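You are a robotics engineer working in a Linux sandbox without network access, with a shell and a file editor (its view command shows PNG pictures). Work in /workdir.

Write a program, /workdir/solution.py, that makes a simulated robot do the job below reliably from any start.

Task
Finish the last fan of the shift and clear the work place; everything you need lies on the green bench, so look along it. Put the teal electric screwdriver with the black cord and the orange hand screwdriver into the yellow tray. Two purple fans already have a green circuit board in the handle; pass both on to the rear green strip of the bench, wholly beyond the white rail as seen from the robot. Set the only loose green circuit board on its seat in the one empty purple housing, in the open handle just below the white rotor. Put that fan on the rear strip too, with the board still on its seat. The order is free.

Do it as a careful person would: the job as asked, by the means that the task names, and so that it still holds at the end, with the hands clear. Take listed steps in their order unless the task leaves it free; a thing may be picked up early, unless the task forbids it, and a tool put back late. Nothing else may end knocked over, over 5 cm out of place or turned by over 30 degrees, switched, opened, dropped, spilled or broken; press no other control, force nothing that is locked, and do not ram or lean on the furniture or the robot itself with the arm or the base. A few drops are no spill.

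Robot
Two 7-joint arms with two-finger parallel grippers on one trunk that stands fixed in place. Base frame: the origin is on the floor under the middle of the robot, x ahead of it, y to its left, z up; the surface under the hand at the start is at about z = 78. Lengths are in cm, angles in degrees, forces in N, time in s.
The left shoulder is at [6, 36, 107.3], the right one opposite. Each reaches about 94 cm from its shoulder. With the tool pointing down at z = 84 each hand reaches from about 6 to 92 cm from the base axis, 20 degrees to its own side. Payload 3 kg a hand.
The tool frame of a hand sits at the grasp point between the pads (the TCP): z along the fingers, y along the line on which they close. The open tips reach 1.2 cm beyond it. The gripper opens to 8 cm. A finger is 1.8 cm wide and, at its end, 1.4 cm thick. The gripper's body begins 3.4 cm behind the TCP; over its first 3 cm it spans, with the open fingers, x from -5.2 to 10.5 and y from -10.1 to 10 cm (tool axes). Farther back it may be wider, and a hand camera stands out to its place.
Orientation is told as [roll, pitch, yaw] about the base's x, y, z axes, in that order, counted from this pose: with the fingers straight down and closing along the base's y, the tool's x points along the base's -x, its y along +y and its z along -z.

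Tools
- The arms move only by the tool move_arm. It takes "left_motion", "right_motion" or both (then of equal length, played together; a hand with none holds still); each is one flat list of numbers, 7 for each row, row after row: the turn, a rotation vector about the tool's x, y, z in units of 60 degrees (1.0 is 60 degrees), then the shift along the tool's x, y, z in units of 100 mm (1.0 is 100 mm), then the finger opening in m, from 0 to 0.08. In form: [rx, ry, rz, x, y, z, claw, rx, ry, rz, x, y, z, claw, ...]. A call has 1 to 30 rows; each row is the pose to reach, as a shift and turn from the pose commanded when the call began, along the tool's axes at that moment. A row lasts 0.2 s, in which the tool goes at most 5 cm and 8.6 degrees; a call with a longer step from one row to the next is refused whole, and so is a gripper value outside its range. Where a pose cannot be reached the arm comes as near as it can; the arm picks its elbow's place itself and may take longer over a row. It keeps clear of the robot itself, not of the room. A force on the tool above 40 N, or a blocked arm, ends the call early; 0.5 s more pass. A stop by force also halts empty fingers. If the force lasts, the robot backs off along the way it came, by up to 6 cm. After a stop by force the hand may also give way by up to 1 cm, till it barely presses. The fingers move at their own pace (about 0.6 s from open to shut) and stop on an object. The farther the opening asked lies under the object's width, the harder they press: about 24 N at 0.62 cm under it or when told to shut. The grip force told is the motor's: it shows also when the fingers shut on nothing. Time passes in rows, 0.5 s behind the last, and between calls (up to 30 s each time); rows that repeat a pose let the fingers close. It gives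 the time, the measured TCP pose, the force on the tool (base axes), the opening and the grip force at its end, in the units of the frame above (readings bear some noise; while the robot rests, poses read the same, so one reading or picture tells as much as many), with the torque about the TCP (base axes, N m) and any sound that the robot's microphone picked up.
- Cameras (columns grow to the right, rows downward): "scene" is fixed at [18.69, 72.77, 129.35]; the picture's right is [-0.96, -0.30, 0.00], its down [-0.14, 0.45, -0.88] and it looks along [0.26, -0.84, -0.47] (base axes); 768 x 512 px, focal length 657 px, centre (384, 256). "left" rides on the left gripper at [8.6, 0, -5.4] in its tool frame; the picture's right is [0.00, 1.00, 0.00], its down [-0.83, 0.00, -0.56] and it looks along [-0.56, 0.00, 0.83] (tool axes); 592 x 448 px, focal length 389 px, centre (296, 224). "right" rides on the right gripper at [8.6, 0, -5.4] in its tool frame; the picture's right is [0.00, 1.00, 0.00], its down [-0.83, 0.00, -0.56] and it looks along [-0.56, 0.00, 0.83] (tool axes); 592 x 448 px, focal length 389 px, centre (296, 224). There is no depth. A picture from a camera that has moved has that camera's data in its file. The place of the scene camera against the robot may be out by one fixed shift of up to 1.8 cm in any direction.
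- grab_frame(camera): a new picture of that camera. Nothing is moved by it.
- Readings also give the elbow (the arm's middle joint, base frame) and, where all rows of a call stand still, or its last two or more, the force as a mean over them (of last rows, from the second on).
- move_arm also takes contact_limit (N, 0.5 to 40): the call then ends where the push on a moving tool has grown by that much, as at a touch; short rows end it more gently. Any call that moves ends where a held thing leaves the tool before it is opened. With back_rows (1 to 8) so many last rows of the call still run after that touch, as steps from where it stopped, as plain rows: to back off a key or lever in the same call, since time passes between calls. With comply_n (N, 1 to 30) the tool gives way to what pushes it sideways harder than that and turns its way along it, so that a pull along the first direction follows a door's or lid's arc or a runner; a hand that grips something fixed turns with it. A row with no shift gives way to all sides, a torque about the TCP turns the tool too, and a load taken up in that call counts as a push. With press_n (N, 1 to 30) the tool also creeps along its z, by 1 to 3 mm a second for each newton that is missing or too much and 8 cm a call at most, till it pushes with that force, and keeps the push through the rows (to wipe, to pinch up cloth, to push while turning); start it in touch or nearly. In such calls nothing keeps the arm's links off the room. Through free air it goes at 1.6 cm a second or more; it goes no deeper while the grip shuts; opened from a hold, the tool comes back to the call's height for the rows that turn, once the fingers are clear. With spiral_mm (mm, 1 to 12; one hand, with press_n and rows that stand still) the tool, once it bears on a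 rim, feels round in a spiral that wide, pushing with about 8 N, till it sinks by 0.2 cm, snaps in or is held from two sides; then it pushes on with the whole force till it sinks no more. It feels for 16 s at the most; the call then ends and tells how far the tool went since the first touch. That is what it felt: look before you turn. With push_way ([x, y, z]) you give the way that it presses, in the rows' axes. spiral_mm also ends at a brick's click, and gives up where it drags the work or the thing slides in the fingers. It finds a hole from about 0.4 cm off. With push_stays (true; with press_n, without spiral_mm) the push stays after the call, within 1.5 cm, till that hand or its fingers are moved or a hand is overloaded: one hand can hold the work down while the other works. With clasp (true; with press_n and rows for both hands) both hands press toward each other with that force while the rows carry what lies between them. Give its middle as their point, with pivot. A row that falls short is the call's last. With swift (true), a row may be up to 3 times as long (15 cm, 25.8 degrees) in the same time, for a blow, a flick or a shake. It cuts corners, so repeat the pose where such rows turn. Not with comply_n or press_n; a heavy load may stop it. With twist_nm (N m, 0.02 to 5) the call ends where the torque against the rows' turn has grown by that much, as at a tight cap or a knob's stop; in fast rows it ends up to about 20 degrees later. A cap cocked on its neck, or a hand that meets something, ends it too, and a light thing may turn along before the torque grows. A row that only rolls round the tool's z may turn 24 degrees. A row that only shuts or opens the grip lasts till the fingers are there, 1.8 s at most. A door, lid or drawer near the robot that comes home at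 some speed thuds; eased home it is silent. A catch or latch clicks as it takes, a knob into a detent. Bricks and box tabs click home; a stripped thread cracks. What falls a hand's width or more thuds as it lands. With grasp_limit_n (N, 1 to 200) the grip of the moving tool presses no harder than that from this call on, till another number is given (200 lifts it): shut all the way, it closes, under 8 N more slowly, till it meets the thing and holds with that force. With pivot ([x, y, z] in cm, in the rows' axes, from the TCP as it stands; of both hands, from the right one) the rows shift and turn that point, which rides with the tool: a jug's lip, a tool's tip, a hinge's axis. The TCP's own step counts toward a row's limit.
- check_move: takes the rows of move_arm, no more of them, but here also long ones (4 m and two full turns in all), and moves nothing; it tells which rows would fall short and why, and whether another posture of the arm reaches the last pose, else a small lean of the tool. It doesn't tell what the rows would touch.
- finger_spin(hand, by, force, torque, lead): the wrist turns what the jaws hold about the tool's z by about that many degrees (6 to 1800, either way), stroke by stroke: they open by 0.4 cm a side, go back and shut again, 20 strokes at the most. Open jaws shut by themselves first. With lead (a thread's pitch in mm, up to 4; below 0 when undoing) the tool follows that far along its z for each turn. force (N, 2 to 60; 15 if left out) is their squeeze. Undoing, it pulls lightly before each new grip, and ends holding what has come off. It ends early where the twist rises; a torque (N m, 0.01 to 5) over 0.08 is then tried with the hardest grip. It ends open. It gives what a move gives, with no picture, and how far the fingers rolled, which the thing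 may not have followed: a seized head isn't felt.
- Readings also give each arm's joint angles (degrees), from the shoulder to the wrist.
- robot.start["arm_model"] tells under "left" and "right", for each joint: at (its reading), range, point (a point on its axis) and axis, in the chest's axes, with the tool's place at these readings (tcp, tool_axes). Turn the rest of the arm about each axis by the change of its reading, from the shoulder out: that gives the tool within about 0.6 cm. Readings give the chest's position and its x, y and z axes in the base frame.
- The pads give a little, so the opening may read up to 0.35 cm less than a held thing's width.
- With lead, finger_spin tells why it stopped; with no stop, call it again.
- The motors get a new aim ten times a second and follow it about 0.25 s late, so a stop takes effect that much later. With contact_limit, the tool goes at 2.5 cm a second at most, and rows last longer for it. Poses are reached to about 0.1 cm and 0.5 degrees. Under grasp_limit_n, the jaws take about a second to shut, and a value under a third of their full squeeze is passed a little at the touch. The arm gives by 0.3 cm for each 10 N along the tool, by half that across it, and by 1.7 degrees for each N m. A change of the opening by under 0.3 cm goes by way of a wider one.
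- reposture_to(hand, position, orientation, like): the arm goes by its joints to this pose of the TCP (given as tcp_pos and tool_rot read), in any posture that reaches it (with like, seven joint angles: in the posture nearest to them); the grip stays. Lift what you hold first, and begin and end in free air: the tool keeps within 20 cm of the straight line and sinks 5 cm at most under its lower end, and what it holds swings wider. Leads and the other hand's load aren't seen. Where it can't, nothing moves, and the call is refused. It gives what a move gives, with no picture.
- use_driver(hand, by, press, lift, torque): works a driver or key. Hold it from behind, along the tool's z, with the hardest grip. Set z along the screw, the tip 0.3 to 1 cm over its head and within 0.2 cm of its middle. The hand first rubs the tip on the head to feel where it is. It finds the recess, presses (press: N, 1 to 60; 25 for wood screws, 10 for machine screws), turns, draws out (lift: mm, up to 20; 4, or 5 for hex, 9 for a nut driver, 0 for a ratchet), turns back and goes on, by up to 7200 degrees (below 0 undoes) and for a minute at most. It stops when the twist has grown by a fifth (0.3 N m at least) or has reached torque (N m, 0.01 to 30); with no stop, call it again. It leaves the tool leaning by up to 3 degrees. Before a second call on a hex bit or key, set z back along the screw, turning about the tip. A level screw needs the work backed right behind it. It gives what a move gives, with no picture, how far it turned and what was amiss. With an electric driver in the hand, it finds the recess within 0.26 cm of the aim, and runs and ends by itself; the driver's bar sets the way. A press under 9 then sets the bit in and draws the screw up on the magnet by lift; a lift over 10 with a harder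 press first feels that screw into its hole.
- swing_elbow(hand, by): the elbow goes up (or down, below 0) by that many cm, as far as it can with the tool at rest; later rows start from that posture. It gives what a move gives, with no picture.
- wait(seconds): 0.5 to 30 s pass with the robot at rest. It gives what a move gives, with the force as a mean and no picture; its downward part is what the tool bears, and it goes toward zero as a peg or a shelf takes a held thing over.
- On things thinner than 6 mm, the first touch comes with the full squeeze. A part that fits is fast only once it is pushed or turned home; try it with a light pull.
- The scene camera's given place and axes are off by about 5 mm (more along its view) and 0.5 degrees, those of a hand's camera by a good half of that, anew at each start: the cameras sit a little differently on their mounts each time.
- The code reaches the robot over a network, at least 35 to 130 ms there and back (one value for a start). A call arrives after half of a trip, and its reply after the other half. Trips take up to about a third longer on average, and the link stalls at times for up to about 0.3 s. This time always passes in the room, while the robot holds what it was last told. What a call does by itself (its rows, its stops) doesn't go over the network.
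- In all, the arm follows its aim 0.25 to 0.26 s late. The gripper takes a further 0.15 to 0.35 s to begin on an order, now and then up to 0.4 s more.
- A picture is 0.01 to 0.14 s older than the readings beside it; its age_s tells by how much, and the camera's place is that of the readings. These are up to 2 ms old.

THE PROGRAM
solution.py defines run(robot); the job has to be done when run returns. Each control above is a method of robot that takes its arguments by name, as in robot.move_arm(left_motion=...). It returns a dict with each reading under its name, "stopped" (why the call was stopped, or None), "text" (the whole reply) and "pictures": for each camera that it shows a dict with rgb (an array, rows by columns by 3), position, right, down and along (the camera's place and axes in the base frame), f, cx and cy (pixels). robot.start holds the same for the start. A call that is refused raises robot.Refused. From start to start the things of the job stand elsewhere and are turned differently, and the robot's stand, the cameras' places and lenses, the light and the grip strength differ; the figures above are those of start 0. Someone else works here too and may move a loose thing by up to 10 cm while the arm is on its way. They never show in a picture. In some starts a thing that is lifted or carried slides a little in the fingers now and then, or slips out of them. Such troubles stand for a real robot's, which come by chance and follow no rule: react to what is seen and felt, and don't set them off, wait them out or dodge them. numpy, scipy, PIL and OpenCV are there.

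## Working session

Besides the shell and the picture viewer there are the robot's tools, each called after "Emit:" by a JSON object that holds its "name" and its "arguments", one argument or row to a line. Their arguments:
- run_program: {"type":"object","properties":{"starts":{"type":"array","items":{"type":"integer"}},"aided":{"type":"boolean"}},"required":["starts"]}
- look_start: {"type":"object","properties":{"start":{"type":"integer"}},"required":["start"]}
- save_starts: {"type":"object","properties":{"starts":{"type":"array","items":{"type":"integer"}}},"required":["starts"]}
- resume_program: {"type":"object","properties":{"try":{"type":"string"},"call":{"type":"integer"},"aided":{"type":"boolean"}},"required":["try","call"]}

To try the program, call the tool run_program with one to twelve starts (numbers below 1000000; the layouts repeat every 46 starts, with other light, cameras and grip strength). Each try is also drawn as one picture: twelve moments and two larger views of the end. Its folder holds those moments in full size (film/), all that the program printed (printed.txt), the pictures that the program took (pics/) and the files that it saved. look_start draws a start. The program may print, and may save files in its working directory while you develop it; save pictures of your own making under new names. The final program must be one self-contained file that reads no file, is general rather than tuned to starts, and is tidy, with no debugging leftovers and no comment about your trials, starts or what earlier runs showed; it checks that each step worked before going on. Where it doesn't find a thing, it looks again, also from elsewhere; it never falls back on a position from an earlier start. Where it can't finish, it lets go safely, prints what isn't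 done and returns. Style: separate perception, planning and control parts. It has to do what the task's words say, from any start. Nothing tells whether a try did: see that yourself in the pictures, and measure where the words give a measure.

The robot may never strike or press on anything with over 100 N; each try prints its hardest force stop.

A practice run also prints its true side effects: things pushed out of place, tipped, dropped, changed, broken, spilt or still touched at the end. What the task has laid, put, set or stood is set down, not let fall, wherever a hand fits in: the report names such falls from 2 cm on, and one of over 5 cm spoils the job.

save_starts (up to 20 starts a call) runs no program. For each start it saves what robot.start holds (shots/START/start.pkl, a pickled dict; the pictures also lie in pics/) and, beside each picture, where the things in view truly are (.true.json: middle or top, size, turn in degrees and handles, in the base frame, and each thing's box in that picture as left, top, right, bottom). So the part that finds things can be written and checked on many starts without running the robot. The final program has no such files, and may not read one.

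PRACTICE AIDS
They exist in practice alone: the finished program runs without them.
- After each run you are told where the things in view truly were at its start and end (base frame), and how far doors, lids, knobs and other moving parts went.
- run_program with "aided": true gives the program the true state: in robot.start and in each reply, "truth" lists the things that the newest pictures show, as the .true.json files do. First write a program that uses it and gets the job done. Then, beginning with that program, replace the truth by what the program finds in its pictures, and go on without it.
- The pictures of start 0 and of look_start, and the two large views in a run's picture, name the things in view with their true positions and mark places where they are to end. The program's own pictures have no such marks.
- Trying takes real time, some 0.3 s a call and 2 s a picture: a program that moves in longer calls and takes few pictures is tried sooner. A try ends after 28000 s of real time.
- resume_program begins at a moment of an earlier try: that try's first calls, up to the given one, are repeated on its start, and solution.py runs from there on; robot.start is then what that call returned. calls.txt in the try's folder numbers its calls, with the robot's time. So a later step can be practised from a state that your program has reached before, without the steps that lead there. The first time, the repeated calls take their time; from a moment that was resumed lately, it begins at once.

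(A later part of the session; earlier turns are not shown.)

```bash
cd /workdir && ls && wc -l src/* && cat t68.py && cat dw.py && ls runs/043_start67 | head -100
```

```text
body.py
cal.pkl
cal0r.npy
cal2.pkl
cal3.pkl
crop.py
dev_collect.py
dev_drop.py
dev_exp1.py
dev_lib.py
dev_log.py
dev_seat.py
dev_way.py
dev_x.py
dv.py
dw.py
e1.py
e2.py
e3.py
ed.py
fin.py
geo.py
k1.py
leads.pkl
lg.sh
lib0.py
mk.sh
mont.py
o1.txt
o2.txt
pics
runs
sg.py
sh.py
shots
solution.py
src
src_old
src_v23
src_v25
src_v34
src_v35
src_v39
src_v40
start0
summ.py
t1.py
t10.py
t11.py
t12.py
t13.py
t14.py
t15.py
t16.py
t17.py
t18.py
t19.py
t2.py
t20.py
t21.py
t22.py
t23.py
t24.py
t25.py
t26.py
t27.py
t28.py
t29.py
t3.py
t30.py
t31.py
t32.py
t33.py
t34.py
t35.py
t36.py
t37.py
t38.py
t39.py
t4.py
t40.py
t41.py
t42.py
t43.py
t44.py
t45.py
t46.py
t47.py
t48.py
t5.py
t50.py
t51.py
t52.py
t53.py
t54.py
t55.py
t56.py
t57.py
t58.py
t59.py
t6.py
t60.py
t61.py
t62.py
t63.py
t64.py
t65.py
t66.py
t67.py
t68.py
t69.py
t7.py
t70.py
t8.py
t9.py
v
  116 src/a_head.py
  349 src/b_models.py
   94 src/c0_view.py
   95 src/c1_fit.py
   65 src/c2_search.py
  242 src/c3_bench.py
  201 src/d2_plan.py
  104 src/d_plan.py
  164 src/e_control.py
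  410 src/f_job.py
 1840 total
from dw import *
vs=[lv(f'runs/042_start20/v{n}.pkl') for n in range(1,7)]
B=Bench()
oc=B.candidates
def c(th,v):
    r=oc(th,v); print(th.model.name,[(round(float(agreement(th.model,v,p.values[None])[0]),2),p.values[[0,1,3]].round(1).tolist()) for p in r]); return r
B.candidates=c
B.read(vs)
print(climb(FAN,vs,pose(38.2,11.3,78,-88).values))
from dv import *
S=build(*ALL)
globals().update({k:v for k,v in S.__dict__.items() if not k.startswith('__')})
def lv(f):
    d=ld(f); return S.View(d,S.pose(*d['tool']),d['width'],d['mount'].copy())
def lb(f):
    d=ld(f); B=Bench()
    for t,v in zip((*B.large,B.board) if int(f.split('runs/')[1][:3])>41 else (B.tray,*B.fans,*B.drivers,B.screw_box,B.board),d['poses']): t.pose=None if v is None else pose(*v)
    B.rail=pose(*d['rail']); B.top=d['top']; B.free_space=d['free']; B.open_fan=B.fans[d['open']]
    return B,Planner({k:Kinematics(d['start'],k) for k in ('right','left')},B)
b19.pkl
b22.pkl
b26.pkl
b54.pkl
b73.pkl
calls.txt
film
film.png
log.txt
pics
printed.txt
solution.py
v1.pkl
v10.pkl
v100.pkl
v101.pkl
v102.pkl
v103.pkl
v104.pkl
v105.pkl
v106.pkl
v107.pkl
v108.pkl
v109.pkl
v11.pkl
v110.pkl
v111.pkl
v112.pkl
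v113.pkl
v114.pkl
v115.pkl
v116.pkl
v117.pkl
v118.pkl
v119.pkl
v12.pkl
v120.pkl
v121.pkl
v122.pkl
v123.pkl
v124.pkl
v125.pkl
v126.pkl
v127.pkl
v128.pkl
v129.pkl
v13.pkl
v130.pkl
v131.pkl
v132.pkl
v133.pkl
v134.pkl
v135.pkl
v136.pkl
v137.pkl
v138.pkl
v139.pkl
v14.pkl
v140.pkl
v141.pkl
v142.pkl
v143.pkl
v144.pkl
v145.pkl
v15.pkl
v16.pkl
v17.pkl
v18.pkl
v19.pkl
v2.pkl
v20.pkl
v21.pkl
v22.pkl
v23.pkl
v24.pkl
v25.pkl
v26.pkl
v27.pkl
v28.pkl
v29.pkl
v3.pkl
v30.pkl
v31.pkl
v32.pkl
v33.pkl
v34.pkl
v35.pkl
v36.pkl
v37.pkl
v38.pkl
v39.pkl
v4.pkl
v40.pkl
v41.pkl
v42.pkl
v43.pkl
v44.pkl
v45.pkl
v46.pkl
v47.pkl
```

```bash
cd /workdir && cat src/a_head.py src/b_models.py src/c0_view.py
```

```text
"""Finish the last fan and clear the bench.

Lengths are in cm and angles in degrees, in the robot's base frame unless a name says otherwise.
The parts: geometry, models of the things, perception, planning, control, and the job itself.
"""
from collections import Counter
from contextlib import contextmanager, suppress
from copy import copy
from dataclasses import dataclass, replace
from functools import cache, cached_property
from itertools import product

import cv2
import numpy as np
from scipy import ndimage
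from scipy.optimize import least_squares
from scipy.spatial.transform import Rotation

# ----------------------------------------------------------------------------------------------
# Geometry
# ----------------------------------------------------------------------------------------------

BENCH_Z = 78.0
TRAVEL_Z = BENCH_Z + 12.0
UP = np.array([0.0, 0.0, 1.0])
TOOL_DOWN = np.diag([-1.0, 1.0, -1.0])
CAMERA_OFFSET = np.array([8.6, 0.0, -5.4])
CAMERA_AXIS = np.array([-0.5624, 0.0, 0.8269])
CAMERA_LEAN = 34.22
TIP_LENGTH = 1.2
WIDE_OPEN = 8.0
RELEASE = 0.9


def wrap(angle):
    return (angle + 180.0) % 360.0 - 180.0


@dataclass(frozen=True, eq=False)
class Pose:
    """A frame: its origin, and its turn as yaw about z after pitch about y after roll about x."""
    pos: np.ndarray
    yaw: float = 0.0
    pitch: float = 0.0
    roll: float = 0.0

    @staticmethod
    def of(pos, rot):
        angles = np.arctan2([rot[1, 0], -rot[2, 0], rot[2, 1]], [rot[0, 0], np.hypot(rot[0, 0], rot[1, 0]), rot[2, 2]])
        return Pose(np.array(pos, float), *np.degrees(angles))

    @cached_property
    def rot(self):
        angles = np.radians([self.yaw, self.pitch, self.roll])
        (cy, cp, cr), (sy, sp, sr) = np.cos(angles), np.sin(angles)
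        return np.array([[cy * cp, cy * sp * sr - sy * cr, cy * sp * cr + sy * sr],
                         [sy * cp, sy * sp * sr + cy * cr, sy * sp * cr - cy * sr],
                         [-sp, cp * sr, cp * cr]])

    @property
    def values(self):
        return np.r_[self.pos, self.yaw, self.pitch, self.roll]

    @property
    def tool_axes(self):
        return self.rot @ TOOL_DOWN

    @property
    def tilt(self):
        return float(np.degrees(np.arccos(np.clip(self.rot[2, 2], -1.0, 1.0))))

    def world(self, points):
        return np.asarray(points, float) @ self.rot.T + self.pos

    def local(self, points):
        return (np.asarray(points, float) - self.pos) @ self.rot

    def __matmul__(self, other):
        return Pose.of(self.world(other.pos), self.rot @ other.rot)

    def inverse(self):
        return Pose.of(self.local(np.zeros(3)), self.rot.T)

    def shifted(self, shift):
        return replace(self, pos=self.pos + shift)

    def raised(self, height):
        return self.shifted(UP * height)

    def turned(self, angle):
        return replace(self, yaw=self.yaw + angle)

    def backed(self, length):
        """Shifted along its own z."""
        return self.shifted(self.rot[:, 2] * length)

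    def at_height(self, z):
        return self.raised(z - self.pos[2])


def pose(x, y, z, yaw=0.0, pitch=0.0, roll=0.0):
    return Pose(np.array([x, y, z], float), yaw, pitch, roll)


def turn_between(first, second):
    return float(np.degrees(Rotation.from_matrix(first.rot.T @ second.rot).magnitude()))


def distance(first, second):
    return float(np.linalg.norm(first.pos - second.pos))


def gaps(points, discs):
    """For each point and each disc (x, y, radius, ...), the level distance to the disc's rim."""
    return np.linalg.norm(points[..., None, :2] - discs[:, :2], axis=-1) - discs[:, 2]


# ----------------------------------------------------------------------------------------------
# Models of the things, each in its own frame
# ----------------------------------------------------------------------------------------------

@dataclass(frozen=True)
class Patch:
    """Level points that should answer to a colour layer."""
    layer: str
    points: np.ndarray
    weight: float


@dataclass(frozen=True)
class Edge:
    """Points of an outline; the colour layer rises along their normals."""
    layer: str
    points: np.ndarray
    normals: np.ndarray


def spread(low, high, spacing):
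    count = max(1, round(abs(high - low) / spacing))
    return low + (high - low) * (np.arange(count) + 0.5) / count


def area(layer, xs, ys, z, spacing, weight=1.0):
    x, y = np.meshgrid(spread(*xs, spacing), spread(*ys, spacing))
    return Patch(layer, np.c_[x.ravel(), y.ravel(), np.full(x.size, z)], weight)


def circle_points(centre, radius, z, count, arc=(0.0, 360.0)):
    angles = np.radians(spread(*arc, (arc[1] - arc[0]) / count))
    return np.c_[centre[0] + radius * np.cos(angles), centre[1] + radius * np.sin(angles), np.full(count, z)]


def hoop(layer, centre, radius, z, count, weight=1.0, arc=(0.0, 360.0)):
    return Patch(layer, circle_points(centre, radius, z, count, arc), weight)


def line(layer, start, end, z, spacing=0.2):
    """A straight edge whose left side answers more strongly."""
    start, run = np.array(start, float), np.subtract(end, start)
    length = np.linalg.norm(run)
    points = start + np.outer(spread(0.0, 1.0, spacing / length), run)
    normal = np.array([-run[1], run[0], 0.0]) / length
    return [Edge(layer, np.c_[points, np.full(len(points), z)], np.tile(normal, (len(points), 1)))]


def box(layer, xs, ys, z, inside=1, sides="SENW", spacing=0.15):
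    """The edges of a rectangle that answers more (inside=1) or less (-1) than what is around it."""
    (x0, x1), (y0, y1) = xs, ys
    runs = {"S": ((x0, y0), (x1, y0)), "E": ((x1, y0), (x1, y1)), "N": ((x1, y1), (x0, y1)), "W": ((x0, y1), (x0, y0))}
    return [edge for side in sides for edge in line(layer, *runs[side][::inside], z, spacing)]


def ring(layer, centre, radius, z, inside=1, count=12, arc=(0.0, 360.0)):
    points = circle_points(centre, radius, z, count, arc)
    return [Edge(layer, points, inside * (np.array([*centre, z]) - points) / radius)]


@dataclass(frozen=True, eq=False)
class Grip:
    """The hand's pose in a thing's frame, its opening beforehand, the width it meets and how hard it presses."""
    pose: Pose
    opening: float
    width: float
    force: float = 200.0


def either_way(place, *details):
    """A grip, and the same one with the camera on the other side."""
    return [Grip(place @ pose(0, 0, 0, turn), *details) for turn in (180.0, 0.0)]


def snug(places, width):
    """Grips for tight places."""
    return [grip for place in places for grip in either_way(place, width + RELEASE, width)]


def rolled(x, y, height, width):
    """Grips round a lying thing's axis that lean to the side, for the edge of an arm's reach; the lower finger just clears the bench."""
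    places = [pose(x, y, height, roll=side * roll) for roll in (10.0, 14.0, 18.0, 22.0) for side in (-1, 1)]
    corners = [(0.0, side * ((width + RELEASE) / 2 + 1.4), -TIP_LENGTH) for side in (-1, 1)]
    return snug([place.backed((0.1 - place.world(corners)[:, 2].min()) / place.rot[2, 2]) for place in places], width)


@dataclass(frozen=True, eq=False)
class Model:
    name: str
    patches: list
    edges: list
    anchor: Patch  # one telling point, from which a search starts
    grain: float  # how coarsely it may be searched for
    outline: list  # discs (x, y, radius, top) that cover it
    span: float = 36.0  # the camera's distance for a close look
    pass_mark: float = 0.72  # the least agreement of a match
    far_margin: float = 0.0  # what is added to that for a match from afar, where taller things look much like it
    least_support: float = 0.25  # the least share of its edges that a close look has to bear out
    grips: tuple = ()  # lists of grips, the best first
    levels: tuple = (0.0,)  # the heights over the bench of what it may lie on
    rest: Pose = pose(0, 0, 0)  # how it lies on a level surface
    carry_height: float = 2.2  # how far over the bare bench it is carried

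    @cached_property
    def underside(self):
        """Points (x, y, z, radius) under it: the middle of each disc of its outline, and that disc's rim."""
        bottom = -self.rest.pos[2]
        rims = np.vstack([circle_points(disc[:2], disc[2], bottom, 8) for disc in self.outline])
        return np.vstack([[(x, y, bottom, radius) for x, y, radius, _ in self.outline], np.pad(rims, ((0, 0), (0, 1)))])


# The rail's frame has y along it, and x from the work place across to the rear strip.
RAIL_HALF_WIDTH, RAIL_TOP = 2.0, 0.8
RAIL = Model(
    "white rail",
    patches=[area("pale", (-1.6, 1.6), (-45.0, 45.0), RAIL_TOP, 1.6, 2.0),
             *(area("bench", xs, (-45.0, 45.0), RAIL_TOP, 1.6) for xs in ((-3.4, -2.6), (2.4, 3.2)))],
    edges=box("ungreen", (-RAIL_HALF_WIDTH, RAIL_HALF_WIDTH), (-45.0, 45.0), RAIL_TOP, sides="EW", spacing=1.5),
    anchor=hoop("pale", (0.0, 0.0), 0.0, RAIL_TOP, 1),
    grain=0.5,
    outline=[],
)

# The hand's frame is that of its Pose: x away from the camera, y across the fingers, z up from the grasp point.
NEAR_FACE = pose(0, 0, 0, pitch=-90.0)


def finger_blocks(gap):
    """The corners of each finger's pad and of its shank."""
    shapes = ([(-1.15, 0.0), (-1.15, 1.5), (0.8, 0.0), (0.8, 1.6)], [(0.7, 0.8), (0.7, 1.9), (3.4, 0.8), (3.4, 4.6)])
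    return [np.array([(x, side * (gap / 2 + y), z) for z, y in shape for x in (-width, width)])
            for side in (-1, 1) for shape, width in zip(shapes, (0.95, 1.2))]


def hand_underside(gap):
    """Points (x, y, z, radius) on the underside of the fingers, the gripper's body and its camera."""
    fingers = [(x, side * (gap / 2 + y), z, 0.0) for side in (-1, 1) for x in (-0.9, 0.9)
               for y, z in ((0.0, -TIP_LENGTH), (1.5, -TIP_LENGTH), (1.9, 0.7), (2.8, 1.6), (3.7, 2.5))]
    body = [(x, y, 3.4, 0.0) for x in np.linspace(-5.2, 5.2, 5) for y in np.linspace(-10.1, 10.1, 9)]
    return np.array(fingers + body + [(x, y, 3.4, 0.0) for x in (-10.5, -8.0) for y in (-3.0, 0.0, 3.0)])


def finger_edges(gap):
    """In the frame NEAR_FACE: each finger's tip and back against the bench, and the seam between it and its pad."""
    edges = []
    for side in (-1, 1):
        tip = [(-0.99, side * (gap / 2 + y)) for y in (0.8, 0.2)][::side]
        seam = [(z, side * (gap / 2 + 0.97)) for z in (-0.6, 0.45)][::side]
        back = [(z, side * (gap / 2 + 1.48)) for z in (0.45, -0.6)][::side]
        edges += line("ungreen", *tip, 0.78, 0.04) + line("light", *seam, 0.9, 0.08) + line("ungreen", *back, 0.9, 0.1)
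    return edges


# A fan lies open side up on its head. x runs across the handle, y towards the head, z up from the foot.
HEAD = (0.0, 4.8)
POSTS = ((-0.139, 0.249), (0.562, -1.767))
PAST_TABS = (56.0, 64.0, 116.0, 124.0)  # the hand's yaws at which the fingers meet the head between its tabs and its neck
BOSSES = ((2.815, 3.284), (-2.783, 3.237))


def wall_edge(side, inset, z, inside, low, high):
    """An edge along the top of a handle wall; the handle narrows towards its end."""
    return line("light", *[(side * (2.155 - inset + 0.0095 * y), y) for y in (low, high)][::side * inside], z, 0.3)


FAN_ENDS = [
    *(edge for boss in BOSSES for edge in ring("light", boss, 0.184, 3.605) + ring("light", boss, 0.077, 3.605, -1)),
    *ring("light", HEAD, 3.54, 3.56, 1, 14, (245, 300)), *ring("light", HEAD, 3.4, 3.58, -1, 20, (245, 345)),
    *ring("light", HEAD, 3.005, 3.6, 1, 20, (250, 345)),
    *(edge for xs in ((1.25, 1.9), (-1.9, -1.25)) for edge in box("light", xs, (-8.235, -8.093), 3.56, sides="SN")),
    *box("light", (-0.95, 0.95), (-8.532, -8.424), 3.46, sides="SN"),
]
FAN_SHELL = [
    *FAN_ENDS,
    *(edge for side, high in ((1, -0.8), (-1, 1.6))
      for edge in wall_edge(side, 0.0, 3.61, 1, -7.9, high) + wall_edge(side, 0.177, 3.7, -1, -7.9, high)),
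    *box("light", (-1.0, 0.9), (-2.4, -2.245), 3.36, sides="SN"), *box("light", (-0.9, 0.8), (0.727, 0.88), 3.36, sides="SN"),
]
# What the hand's camera sees of a fan while the hand holds a board over the seat.
FAN_ASLANT = FAN_ENDS + wall_edge(1, 0.177, 3.7, -1, -7.9, -2.8) + wall_edge(-1, 0.09, 3.7, 1, -7.9, -3.5)
EMPTY_SEAT = [
    *(edge for post in POSTS for edge in ring("light", post, 0.262, 3.065) + ring("light", post, 0.11, 3.065, -1)),
    *box("light", (-0.28, 0.5), (-0.845, -0.125), 2.39, -1),
]
FAN = Model(
    "fan",
    patches=[
        hoop("white", HEAD, 1.0, 5.0, 8, 2.0),
        hoop("pale", HEAD, 3.2, 3.8, 16),
        area("pale", (-1.5, 1.5), (-7.8, -2.8), 3.2, 1.0, 1.5),
        area("pale", (-2.0, -1.9), (-8.0, 1.5), 3.6, 0.9), area("pale", (1.9, 2.0), (-8.0, 1.5), 3.6, 0.9),
        hoop("busy", HEAD, 2.4, 4.3, 12, 1.5), area("busy", (-1.8, 1.8), (-2.4, 1.0), 3.3, 0.9),
        area("tinted", (-2.8, -2.6), (-8.0, -0.5), 3.0, 0.8), area("tinted", (2.6, 2.8), (-8.0, -0.5), 3.0, 0.8),
        area("tinted", (-2.0, 2.0), (-9.1, -8.9), 3.0, 0.8),
        hoop("tinted", HEAD, 4.4, 3.0, 10, 0.5, arc=(20, 160)),
    ],
    edges=FAN_SHELL,
    anchor=hoop("white", HEAD, 0.0, 5.0, 1),
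    grain=0.8,
    outline=[(*HEAD, 3.9, 5.0), *((x, y, 1.4, 4.2) for x in (-1.0, 1.0) for y in (-7.4, -5.6, -3.8, -2.0, -0.2))],
    span=18.0,
    pass_mark=0.68,
    far_margin=0.07,
    least_support=0.52,
    grips=(either_way(pose(0.0, -4.6, 3.0, 90.0), 6.2, 4.2),
           snug([pose(0.0, y, 3.0, 90.0) for y in (-4.6, -6.3)], 4.2),
           snug([pose(*HEAD, 3.0, yaw) for yaw in PAST_TABS], 7.1),
           *(snug([pose(*HEAD, 3.3, yaw, lean) for yaw in PAST_TABS], 7.1) + snug([pose(0.0, -4.6, 3.1, 90.0, -lean)], 4.2)
             for lean in (10.0, 14.0, 18.0, 22.0, 26.0))),
    levels=(0.0, RAIL_TOP),
)

# The board's frame is in the middle of its plate's upper face, with x towards the USB socket.
RINGS = ((-0.31, 1.006), (0.395, -1.004))
CHIPS = (((-1.36, -0.76), (0.44, 0.92)), ((-0.25, 0.055), (0.3, 0.585)), ((-0.66, -0.175), (-1.205, -0.905)))
SOCKETS = (((-1.584, -0.955), (-1.1, -0.1)), ((0.98, 1.585), (-1.355, -0.552)))
USB, COIL = ((0.97, 1.96), (0.19, 1.01)), ((0.28, 0.713), (-0.17, 0.785))
# Held by its narrow white socket, the board leaves its rim free to go into the housing.
SOCKET_GRIPS = either_way(pose(-1.1, -0.6, 0.28, pitch=-6.0) @ pose(0, 0, TIP_LENGTH), 1.5, 0.9, 8.0)
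BOARD = Model(
    "circuit board",
    patches=[
        *(hoop("warm", centre, 0.18, 0.0, 6, 0.5) for centre in RINGS),
        *(area("warm", *socket, 0.5, 0.25, 0.7) for socket in SOCKETS),
        area("warm", (0.4, 0.6), (-0.1, 0.7), 0.15, 0.15),
        area("pale", (1.15, 1.85), (0.3, 0.9), 0.27, 0.25),
        *(area("dim", *chip, 0.1, 0.2, 0.4) for chip in CHIPS),
        area("cool", (-0.8, 0.1), (-0.75, 0.7), 0.0, 0.3, 0.7), area("cool", (0.9, 1.5), (-0.35, 0.0), 0.0, 0.2, 0.3),
        area("busy", (-1.4, 1.4), (-1.2, 1.2), 0.0, 0.5, 0.7),
        hoop("bare", (0.15, 0.0), 2.9, -0.2, 20, 2.0),
    ],
    edges=[
        *(edge for centre in RINGS for edge in ring("light", centre, 0.24, 0.0) + ring("light", centre, 0.11, 0.0, -1)),
        *box("ungreen", *CHIPS[0], 0.05, sides="EW"), *box("ungreen", *CHIPS[1], 0.14), *box("ungreen", *CHIPS[2], 0.09),
        *(edge for socket in SOCKETS for edge in box("light", *socket, 0.525)),
        *box("ungreen", *USB, 0.27),
        *box("warmth", *COIL, 0.15),
    ],
    anchor=hoop("trim", (0.5, 0.3), 0.0, 0.15, 1),
    grain=0.25,
    outline=[(0.15, 0.0, 2.2, 1.0)],
    span=16.0,
    least_support=0.55,
    grips=(SOCKET_GRIPS + either_way(pose(0, 0, 0, pitch=-12.0) @ pose(0.17, 0.45, 0.9, 90.0), 4.8, 3.5, 8.0),),
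    levels=(0.0, RAIL_TOP),
    rest=pose(0, 0, 0.44, pitch=12.0),
    carry_height=1.2,
)
# What the hand's own camera sees of a held board, looking over the USB socket at a slant.
HELD_BOARD = [edge for layer, xs, ys, z, inside, sides in (
    ("ungreen", (1.05, 1.9), (0.156, 1.065), 0.15, 1, "SN"), ("ungreen", (0.89, 1.9), (0.3, 0.9), 0.27, 1, "W"),
    ("ungreen", (1.0, 1.535), (-1.3, -0.6), 0.0, 1, "E"), ("ungreen", (1.05, 1.55), (-1.355, -0.575), 0.525, 1, "SN"),
    ("light", (0.966, 1.55), (-1.3, -0.6), 0.525, 1, "W"), ("warmth", (0.196, 0.68), (-0.158, 0.785), 0.15, 1, "SNW"),
    ("ungreen", (-0.25, 0.055), (0.29, 0.614), 0.14, 1, "SN"), ("ungreen", (-0.66, -0.175), (-1.24, -0.887), 0.09, 1, "SN"),
    ("light", (-1.51, -0.991), (-0.95, -0.25), 0.525, 1, "E"), ("light", (-1.511, -1.071), (-0.95, -0.25), 0.525, -1, "EW"),
) for edge in box(layer, xs, ys, z, inside, sides, 0.08)] + ring("warmth", RINGS[0], 0.256, 0.0, 1, 20)
# Lines on the board that the motor's lead crosses when the board is under it, and when it is past the small socket too.
UNDER_MOTOR_LEAD = np.linspace((0.0, 0.6, 0.4), (1.7, 0.6, 0.4), 30)
BEHIND_SOCKET = np.linspace((0.0, -0.95, 0.525), (1.4, -0.95, 0.525), 30)
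SEAT = pose(0.169, -0.76, 3.165)

# Both screwdrivers have x towards the tip and z up from what they lie on.
ELECTRIC = Model(
    "electric screwdriver",
    patches=[
        area("teal", (2.2, 8.0), (-1.9, 0.9), 3.0, 0.9, 2.0), area("teal", (-6.0, -1.0), (1.3, 2.1), 3.0, 0.8),
        area("teal", (-6.0, -1.0), (-2.2, -1.6), 2.8, 0.8, 0.5), area("teal", (-6.8, -5.8), (-1.2, 0.8), 2.8, 0.7, 0.5),
        area("white", (-4.0, -1.2), (-0.1, 0.8), 3.8, 0.7), area("dark", (9.6, 11.0), (-1.4, 0.5), 2.8, 0.7),
        area("ground", (-6.0, 11.0), (-3.9, -3.7), 1.5, 1.0, 0.7), area("ground", (7.0, 15.0), (2.0, 2.2), 1.5, 1.0, 0.5),
    ],
    edges=[
        *line("teal", (1.0, -2.33), (6.0, -2.25), 1.9, 0.3), *line("teal", (7.5, 1.35), (1.5, 1.5), 1.9, 0.3),
        *line("teal", (-2.0, 2.57), (-4.8, 2.55), 1.9, 0.3), *line("teal", (-5.0, -2.55), (-3.2, -2.6), 1.9, 0.3),
        *line("teal", (8.85, -1.7), (8.85, -0.9), 2.6), *line("teal", (8.85, 0.0), (8.85, 0.8), 2.6),
        *line("teal", (-7.25, 0.2), (-7.25, -1.1), 2.3),
        *box("teal", (-4.2, -0.92), (-1.0, 0.95), 3.8, -1, spacing=0.3),
    ],
    anchor=hoop("teal", (5.0, -0.45), 0.0, 3.0, 1),
    grain=1.0,
    outline=[(-12.0, -0.4, 0.8, 2.5), (-10.8, 2.0, 0.8, 3.2), (-9.3, 0.7, 1.8, 2.8), (-7.0, 0.3, 2.2, 3.6),
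             (7.0, -0.45, 2.0, 3.7), (10.0, -0.45, 1.7, 3.4),
             *((x, 0.0, radius, top) for x in (-4.0, -1.5, 1.0, 4.0) for radius, top in ((3.0, 2.9), (2.1, 3.8))),
             (13.0, -0.45, 1.1, 2.5), (15.0, -0.45, 0.9, 2.2), (16.4, -0.45, 0.6, 2.2)],
    span=26.0,
    pass_mark=0.62,
    grips=(either_way(pose(-0.55, 0.0, 1.9), 7.0, 5.05),
           snug([pose(-0.55, 0.0, z, pitch=pitch) for z in (1.9, 2.5) for pitch in (0.0, 12.0, -12.0)], 5.05),
           snug([pose(7.3, -0.45, z) for z in (1.9, 2.5)], 3.6) + snug([pose(-4.9, 0.0, z) for z in (1.9, 2.5)], 5.05),
           rolled(-0.55, 0.0, 1.9, 5.05)),
)
MANUAL = Model(
    "hand screwdriver",
    patches=[
        area("orange", (-10.4, -9.2), (-1.2, 1.2), 2.2, 0.5), area("orange", (-2.3, -0.3), (-1.0, 1.0), 2.2, 0.5, 2.0),
        area("drab", (-8.6, -3.0), (-1.1, 1.1), 2.4, 0.7, 2.0), area("drab", (1.0, 8.0), (-0.1, 0.1), 1.4, 0.7, 0.5),
        area("ground", (-10.0, 8.0), (2.2, 2.4), 1.5, 1.2, 0.5), area("ground", (-10.0, 8.0), (-2.4, -2.2), 1.5, 1.2, 0.5),
    ],
    edges=[
        *box("orange", (-2.5, -0.05), (-0.7, 0.7), 2.3, sides="W"), *line("orange", (-0.05, 0.4), (-0.05, 0.9), 1.6),
        *line("orange", (-0.05, -0.9), (-0.05, -0.4), 1.6), *line("orange", (-10.65, 0.5), (-10.65, -0.5), 1.6),
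        *box("orange", (-2.3, -0.5), (-1.3, 1.3), 1.5, sides="SN"),
        *box("ungreen", (-9.5, -5.0), (-1.62, 1.62), 1.55, sides="SN", spacing=0.3),
        *box("ungreen", (0.8, 8.2), (-0.28, 0.24), 1.4, sides="SN", spacing=0.5),
    ],
    anchor=hoop("orange", (-1.3, 0.0), 0.0, 2.2, 1),
    grain=0.7,
    outline=[*((x, 0.0, radius, top) for x in (-9.0, -7.0, -5.0, -3.0, -1.2) for radius, top in ((1.8, 2.4), (1.2, 3.2))),
             *((x, 0.0, 0.9, 1.8) for x in np.linspace(1.0, 9.0, 6))],
    span=24.0,
    grips=(either_way(pose(-4.3, 0.0, 1.9), 5.2, 3.1),
           snug([pose(-4.3, 0.0, z, pitch=pitch) for z in (1.9, 2.3) for pitch in (0.0, 12.0, -12.0)], 3.1),
           snug([pose(x, 0.0, z) for x in (-1.5, -7.0) for z in (1.9, 2.3)], 3.0),
           rolled(-4.3, 0.0, 1.6, 3.1) + snug([pose(-4.3, 0.0, 2.0, pitch=pitch) for pitch in (24.0, -24.0)], 3.1)),
)

# The tray and the box of screws have y along their length.
TRAY_FLOOR, TRAY_INSIDE = 0.3, np.array([10.0, 15.0])
TRAY = Model(
    "yellow tray",
    patches=[
        *(area("yellow", (x - 0.2, x + 0.2), (-14.0, 14.0), 4.0, 2.0) for x in (-10.2, 10.2)),
        *(area("yellow", (-9.0, 9.0), (y - 0.2, y + 0.2), 4.0, 2.0) for y in (-15.2, 15.2)),
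        *(area("unyellow", (x - 0.2, x + 0.2), (-14.0, 14.0), 4.0, 2.0, 0.5) for x in (-12.0, 12.0)),
        *(area("unyellow", (-9.0, 9.0), (y - 0.2, y + 0.2), 4.0, 2.0, 0.5) for y in (-17.0, 17.0)),
    ],
    edges=[*box("yellow", (-11.0, 11.0), (-13.0, 13.0), 3.9, sides="EW", spacing=1.0),
           *box("yellow", (-8.0, 8.0), (-16.0, 16.0), 3.9, sides="SN", spacing=1.0)],
    anchor=hoop("yellow", (0.0, 0.0), 0.0, TRAY_FLOOR, 1),
    grain=2.0,
    outline=[*((x, y, 0.7, 4.0) for x in (-10.5, 10.5) for y in np.linspace(-15.5, 15.5, 32)),
             *((x, y, 0.7, 4.0) for x in np.linspace(-9.5, 9.5, 20) for y in (-15.5, 15.5))],
)
# Slantwise and side by side, the screwdrivers lie flat in the tray, with room around them for the fingers.
TRAY_LAYOUTS = ({MANUAL: pose(5.2, 2.7, TRAY_FLOOR, -74.6), ELECTRIC: pose(-1.1, -2.1, TRAY_FLOOR, 116.0)},
                {MANUAL: pose(-5.2, 2.7, TRAY_FLOOR, -105.4), ELECTRIC: pose(1.1, -1.7, TRAY_FLOOR, 66.0)})
SCREW_BOX = Model(
    "box of screws",
    patches=[
        area("drab", (-4.2, 4.2), (-7.0, 7.0), 2.8, 1.2, 3.0), area("busy", (-3.5, 3.5), (-6.5, 6.5), 2.5, 1.5),
        *(area("bench", (x - 0.2, x + 0.2), (-7.0, 7.0), 2.0, 1.2, 0.5) for x in (-5.4, 5.4)),
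        *(area("bench", (-4.0, 4.0), (y - 0.2, y + 0.2), 2.0, 1.2, 0.5) for y in (-8.2, 8.2)),
    ],
    edges=[],
    anchor=hoop("drab", (0.0, 0.0), 0.0, 2.8, 1),
    grain=1.5,
    outline=[(x, y, 1.7, 3.0) for x in np.linspace(-3.1, 3.1, 4) for y in np.linspace(-6.0, 6.0, 7)],
)


# ----------------------------------------------------------------------------------------------
# Perception
# ----------------------------------------------------------------------------------------------

def ramp(values, low, high):
    return np.clip((values - low) / (high - low), 0.0, 1.0)


def colour_layers(rgb):
    """For each name, how well each pixel answers to it, mostly from 0 to 1."""
    red, green, blue = cv2.split(rgb.astype(np.float32))
    light = (red + green + blue) / 3.0
    level = light + 15.0
    greenness = np.minimum(green - red, green - blue) / level
    warmth = (red - blue) / level
    mean = cv2.GaussianBlur(light, (0, 0), 1.5)
    busy = ramp(np.sqrt(cv2.GaussianBlur((light - mean) ** 2, (0, 0), 1.5)) / (mean + 15.0), 0.03, 0.12)
    bench = ramp(greenness, 0.02, 0.08)
    neutral = (1.0 - bench) * ramp(np.abs(warmth), 0.45, 0.25)
    warm = ramp(warmth, 0.0, 0.12) * ramp(greenness, 0.2, 0.1)
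    yellow = ramp(warmth, 0.25, 0.6) * ramp(green / (red + 1.0), 0.72, 0.82)
    return {
        "light": light / 255.0,
        "warmth": warmth,
        "ungreen": -np.clip(greenness, -0.1, 0.25) * 3.0,
        "bench": bench,
        "ground": np.maximum(bench, yellow),
        "bare": bench * (1.0 - busy),
        "busy": busy,
        "dark": ramp(light, 85.0, 55.0) * ramp(greenness, 0.3, 0.15),
        "tinted": 1.0 - neutral,
        "pale": neutral * ramp(light, 40.0, 75.0),
        "white": neutral * ramp(light, 110.0, 160.0),
        "drab": neutral * ramp(light, 200.0, 150.0),
        "dim": ramp(light / (cv2.GaussianBlur(light, (0, 0), 8.0) + 1.0), 1.0, 0.85),
        "warm": warm,
        "trim": warm * busy,
        "cool": 1.0 - warm,
        "yellow": yellow,
        "unyellow": 1.0 - yellow,
        "orange": ramp(warmth, 0.25, 0.5) * ramp(green / (red + 1.0), 0.82, 0.72),
        "red": ramp((red - green) / level, 0.4, 0.7),
        "teal": ramp(-warmth, 0.3, 0.55) * ramp((blue - green) / level, 0.0, 0.1),
    }


class View:
    """One picture of a hand's camera. mount is that camera's correction: a shift, then a turn."""

    def __init__(self, picture, tool, gap, mount):
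        self.rgb = np.asarray(picture["rgb"])
        self.tool, self.gap, self.mount = tool, gap, mount
        self.told_position = tool.pos + tool.tool_axes @ CAMERA_OFFSET
        self.told_axes = Rotation.from_matrix(np.array([picture[k] for k in ("right", "down", "along")]).T).as_matrix()
        self.focal = float(picture["f"])
        self.centre = np.array([picture["cx"], picture["cy"]], float) - 0.5
        self.layers = colour_layers(self.rgb)
        self.clear = self.mask(finger_blocks(gap))

    def mask(self, blocks):
        """The pixels that none of these blocks, given by their corners in the hand's frame, hides."""
        clear = np.ones(self.rgb.shape[:2], np.uint8)
        for corners in blocks:
            cv2.fillConvexPoly(clear, cv2.convexHull(self.project(self.tool.world(corners)).round().astype(np.int32)), 0)
        clear[:2], clear[-2:], clear[:, :2], clear[:, -2:] = 0, 0, 0, 0
        return clear.astype(bool)

    def camera(self, mount=None):
        mount = self.mount if mount is None else mount
        return (self.told_position + self.told_axes @ mount[:3],
                self.told_axes @ Rotation.from_rotvec(mount[3:], degrees=True).as_matrix())

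    def project(self, points, mount=None):
        position, axes = self.camera(mount)
        seen = (points - position) @ axes
        return self.centre + self.focal * seen[..., :2] / np.maximum(seen[..., 2:], 0.5)

    def onto_level(self, pixels, z):
        position, axes = self.camera()
        rays = np.c_[(pixels - self.centre) / self.focal, np.ones(len(pixels))] @ axes.T
        return position + rays * ((z - position[2]) / np.minimum(rays[:, 2], -0.05))[:, None]

    def indices(self, pixels):
        height, width = self.clear.shape
        return (np.clip(pixels[..., 1] + 0.5, 0, height - 1).astype(np.intp),
                np.clip(pixels[..., 0] + 0.5, 0, width - 1).astype(np.intp))

    def shows(self, points):
        return self.clear[self.indices(self.project(points))]

    def sample(self, layer, pixels):
        return ndimage.map_coordinates(self.layers[layer], [pixels[..., 1], pixels[..., 0]], order=1, mode="nearest")
```

```bash
cd /workdir && cat src/c1_fit.py src/c2_search.py
```

```text
@dataclass(frozen=True)
class Fit:
    """A thing's pose, and the share of its outline that the pictures bore out."""
    pose: Pose
    support: float


def find_edge(view, edge, place, reach):
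    """Look along an edge's normals for its true place in a picture, up to reach cm either way."""
    pixels = view.project(place.world(edge.points))
    across = (view.project(place.world(edge.points + 0.01 * edge.normals)) - pixels) / 0.01
    along = view.project(place.world(edge.points + 0.01 * np.cross(UP, edge.normals))) - pixels
    normals = along[:, ::-1] * [1.0, -1.0] / np.linalg.norm(along, axis=1, keepdims=True)
    scale = np.sum(normals * across, axis=1)
    normals *= np.sign(scale)[:, None]
    span = max(2.0, reach * float(np.median(np.abs(scale))))
    offsets = np.arange(-np.ceil(span) - 1.5, np.ceil(span) + 1.6, 0.5)
    probes = pixels[:, None] + offsets[:, None] * normals[:, None]
    profile = sum(view.sample(edge.layer, probes + side * normals[:, None, ::-1] * [1.0, -1.0]) for side in (-1, 0, 1)) / 3
    slope = ndimage.gaussian_filter1d(profile, 1.4, order=1, mode="nearest") * 2.0
    left, middle, right = slope[:, 1:-3], slope[:, 2:-2], slope[:, 3:-1]
    merit = middle * ((middle >= left) & (middle > right)) * np.exp(-0.5 * (offsets[2:-2] / span) ** 2)
    best = np.arange(len(pixels)), merit.argmax(axis=1)
    left, middle, right = left[best], middle[best], right[best]
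    found = offsets[2:-2][best[1]] + 0.25 * (right - left) / np.maximum(2 * middle - left - right, 1e-6)
    seen = view.clear[view.indices(probes)].all(axis=1)
    weights = ramp(merit[best], 0.008, 0.04) * seen
    return pixels + normals * (found * (weights > 0))[:, None], normals, weights, seen


def gauss_newton_step(misses, values, weights, tolerance, expected, leeway):
    """One step of a fit that discounts misses beyond the tolerance and leans towards expected values."""
    now = misses(values)
    jacobian = np.array([misses(values + 1e-3 * nudge) - now for nudge in np.diag(leeway)]).T / 1e-3
    weighted = jacobian.T * (weights / (1.0 + (now / tolerance) ** 2))
    step = np.linalg.solve(weighted @ jacobian + np.eye(len(values)), weighted @ now + (values - expected) / leeway)
    return values - step * leeway


FLAT = np.array([1.0, 1.0, 0.0, 1.0, 0.0, 0.0])
LEVEL = np.array([1.0, 1.0, 1.0, 1.0, 0.0, 0.0])
ROUND = np.array([1.0, 1.0, 1.0, 1.0, 1.0, 0.0])
FREE = np.ones(6)
MOUNT_LEEWAY = np.array([0.3, 0.3, 0.3, 0.15, 0.15, 0.15])


def fit_outline(edges, views, place, freedom=FLAT, reaches=(0.25, 0.12, 0.07, 0.05), calibrate=False):
    """Bring a pose to where the edges meet the pictures; with calibrate, the camera's mount too."""
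    points = np.vstack([edge.points for edge in edges])
    state = np.r_[place.values, views[0].mount]
    free = np.flatnonzero(np.r_[freedom, np.full(6, calibrate)])
    start, leeway = state.copy(), np.array([2.0, 2.0, 1.0, 20.0, 10.0, 10.0, *MOUNT_LEEWAY])
    start[6:] *= not calibrate

    def misses(values, matches):
        state[free] = values
        world = pose(*state[:6]).world(points)
        return np.array([np.sum((view.project(world, state[6:] if calibrate else None) - pixels) * normals, axis=1)
                         for view, (pixels, normals, _, _) in zip(views, matches)])

    for reach in reaches:
        found = [[find_edge(view, edge, pose(*state[:6]), reach) for edge in edges] for view in views]
        matches = [[np.concatenate(part) for part in zip(*in_view)] for in_view in found]
        weights = np.array([match[2] for match in matches])
        for _ in range(3):
            state[free] = gauss_newton_step(lambda values: misses(values, matches).ravel(), state[free], weights.ravel(),
                                            max(0.5, 6.0 * reach), start[free], leeway[free])
        if calibrate:
            views[0].mount[:] = state[6:]
    borne_out = (np.abs(misses(state[free], matches)) < 1.2) & (weights > 0.2)
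    seen = np.array([match[3] for match in matches])
    return Fit(pose(*state[:6]), float(borne_out.sum() / max(seen.sum(), 0.4 * seen.size)))


def anchored(view, edges, place):
    """The view, with its camera shifted and turned till it shows the edges exactly at this pose."""
    error, moved = place @ fit_outline(edges, [view], place, FREE).pose.inverse(), copy(view)
    moved.told_position, moved.told_axes = error.world(view.told_position), error.rot @ view.told_axes
    return moved


def snap_outline(edges, views, places, radius, freedom=FLAT, tries=3):
    """The best fit within a radius of any of these poses, from the few shifts at which the edges show most contrast."""
    steps = np.arange(-radius, radius + 0.01, 0.08)
    shifts = np.stack([*np.meshgrid(steps, steps), np.zeros((len(steps),) * 2)], axis=-1)
    contrast = np.zeros((len(places), *shifts.shape[:2]))
    for (place, scores), view, edge in product(zip(places, contrast), views, edges):
        inner, outer = (view.sample(edge.layer, view.project(place.world(edge.points + side * edge.normals) + shifts[:, :, None]))
                        for side in (0.05, -0.05))
        scores += np.clip(inner - outer, -0.15, 0.15).sum(axis=-1)
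    peaks = np.argwhere(contrast == ndimage.maximum_filter(contrast, (3, 5, 5)))
    peaks = peaks[np.argsort(-contrast[tuple(peaks.T)])[:tries]]
    starts = [places[k].shifted(shifts[row, column]) for k, row, column in peaks]
    return max((fit_outline(edges, views, start, freedom) for start in starts), key=lambda fit: fit.support)


def agreement(model, views, places):
    """How well the pictures agree, from 0 to 1, with a model at each (x, y, z, yaw, pitch, roll)."""
    points = np.vstack([patch.points for patch in model.patches])
    turns = Rotation.from_euler("ZYX", places[:, 3:], degrees=True).as_matrix()
    world = points @ turns.transpose(0, 2, 1) + places[:, None, :3]
    ends = np.cumsum([len(patch.points) for patch in model.patches])
    total, seen = np.full(world.shape[:2], 0.004, np.float32), np.full(world.shape[:2], 0.01, np.float32)
    for view in views:
        near = np.flatnonzero(view.shows(world[:, ::12]).any(axis=1))
        rows, columns = view.indices(view.project(world[near]))
        clear = view.clear[rows, columns]
        values = [view.layers[patch.layer][rows[:, end - len(patch.points):end], columns[:, end - len(patch.points):end]]
                  for patch, end in zip(model.patches, ends)]
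        total[near] += np.hstack(values) * clear
        seen[near] += clear
    weights = np.concatenate([np.full(len(patch.points), patch.weight / len(patch.points)) for patch in model.patches])
    return (total / seen) @ weights / weights.sum()


def seeds(model, views, level, allowed):
    """Places of the model at rest on a level that put its anchor on a pixel of its colour."""
    anchor = model.rest.world(model.anchor.points[0])
    spots = []
    for view in views:
        rows, columns = np.nonzero((view.layers[model.anchor.layer] > 0.6) & view.clear)
        spots.append(view.onto_level(np.c_[columns, rows], level + anchor[2])[:, :2])
    spots = np.unique(np.round(np.vstack(spots) / model.grain), axis=0) * model.grain
    spots = spots[allowed(spots)] if len(spots) else spots
    turned = [pose(0, 0, level, yaw) @ pose(*-anchor[:2], 0.0) @ model.rest for yaw in range(0, 360, 12)]
    return np.vstack([np.pad(spots, ((0, 0), (0, 4))) + place.values for place in turned])


def climb(model, views, place, freedom=FLAT):
    """The best agreement near a place, and where it is."""
    moves = np.array(list(product(*[(0.0, -1.0, 1.0) if free else (0.0,) for free in freedom])))
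    for size in (0.5,) * int(freedom.sum()) + (0.25, 0.25, 0.25, 0.12, 0.12):
        places = place + moves * size * np.repeat([model.grain, 10.0], 3)
        scores = agreement(model, views, places)
        place = places[scores.argmax()]
    return float(scores.max()), pose(*place)


def search(model, views, allowed, count=1, level=BENCH_Z, margin=0.0):
    """The poses of a model's best separate matches; allowed(points) picks where to look."""
    places = seeds(model, views, level, allowed)
    if not len(places):
        return []
    scores = np.concatenate([agreement(model, views, part) for part in np.array_split(places, len(places) // 3000 + 1)])
    found = []
    for _ in range(count + 4):
        if scores.max() <= 0.0:
            break
        place = places[scores.argmax()]
        found.append(climb(model, views, place))
        scores[(np.linalg.norm(places[:, :2] - place[:2], axis=1) < 4.0 * model.grain)
               & (np.abs(wrap(places[:, 3] - place[3])) < 40.0)] = 0.0
    matches = []
    for score, place in sorted(found, key=lambda match: -match[0]):
        anchor = place.world(model.anchor.points)
        is_new = all(np.linalg.norm(anchor - other.world(model.anchor.points)) > 5.0 for other in matches)
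        if score > model.pass_mark + margin and is_new and allowed(anchor[:, :2]).all():
            matches.append(place)
    return matches[:count]
```

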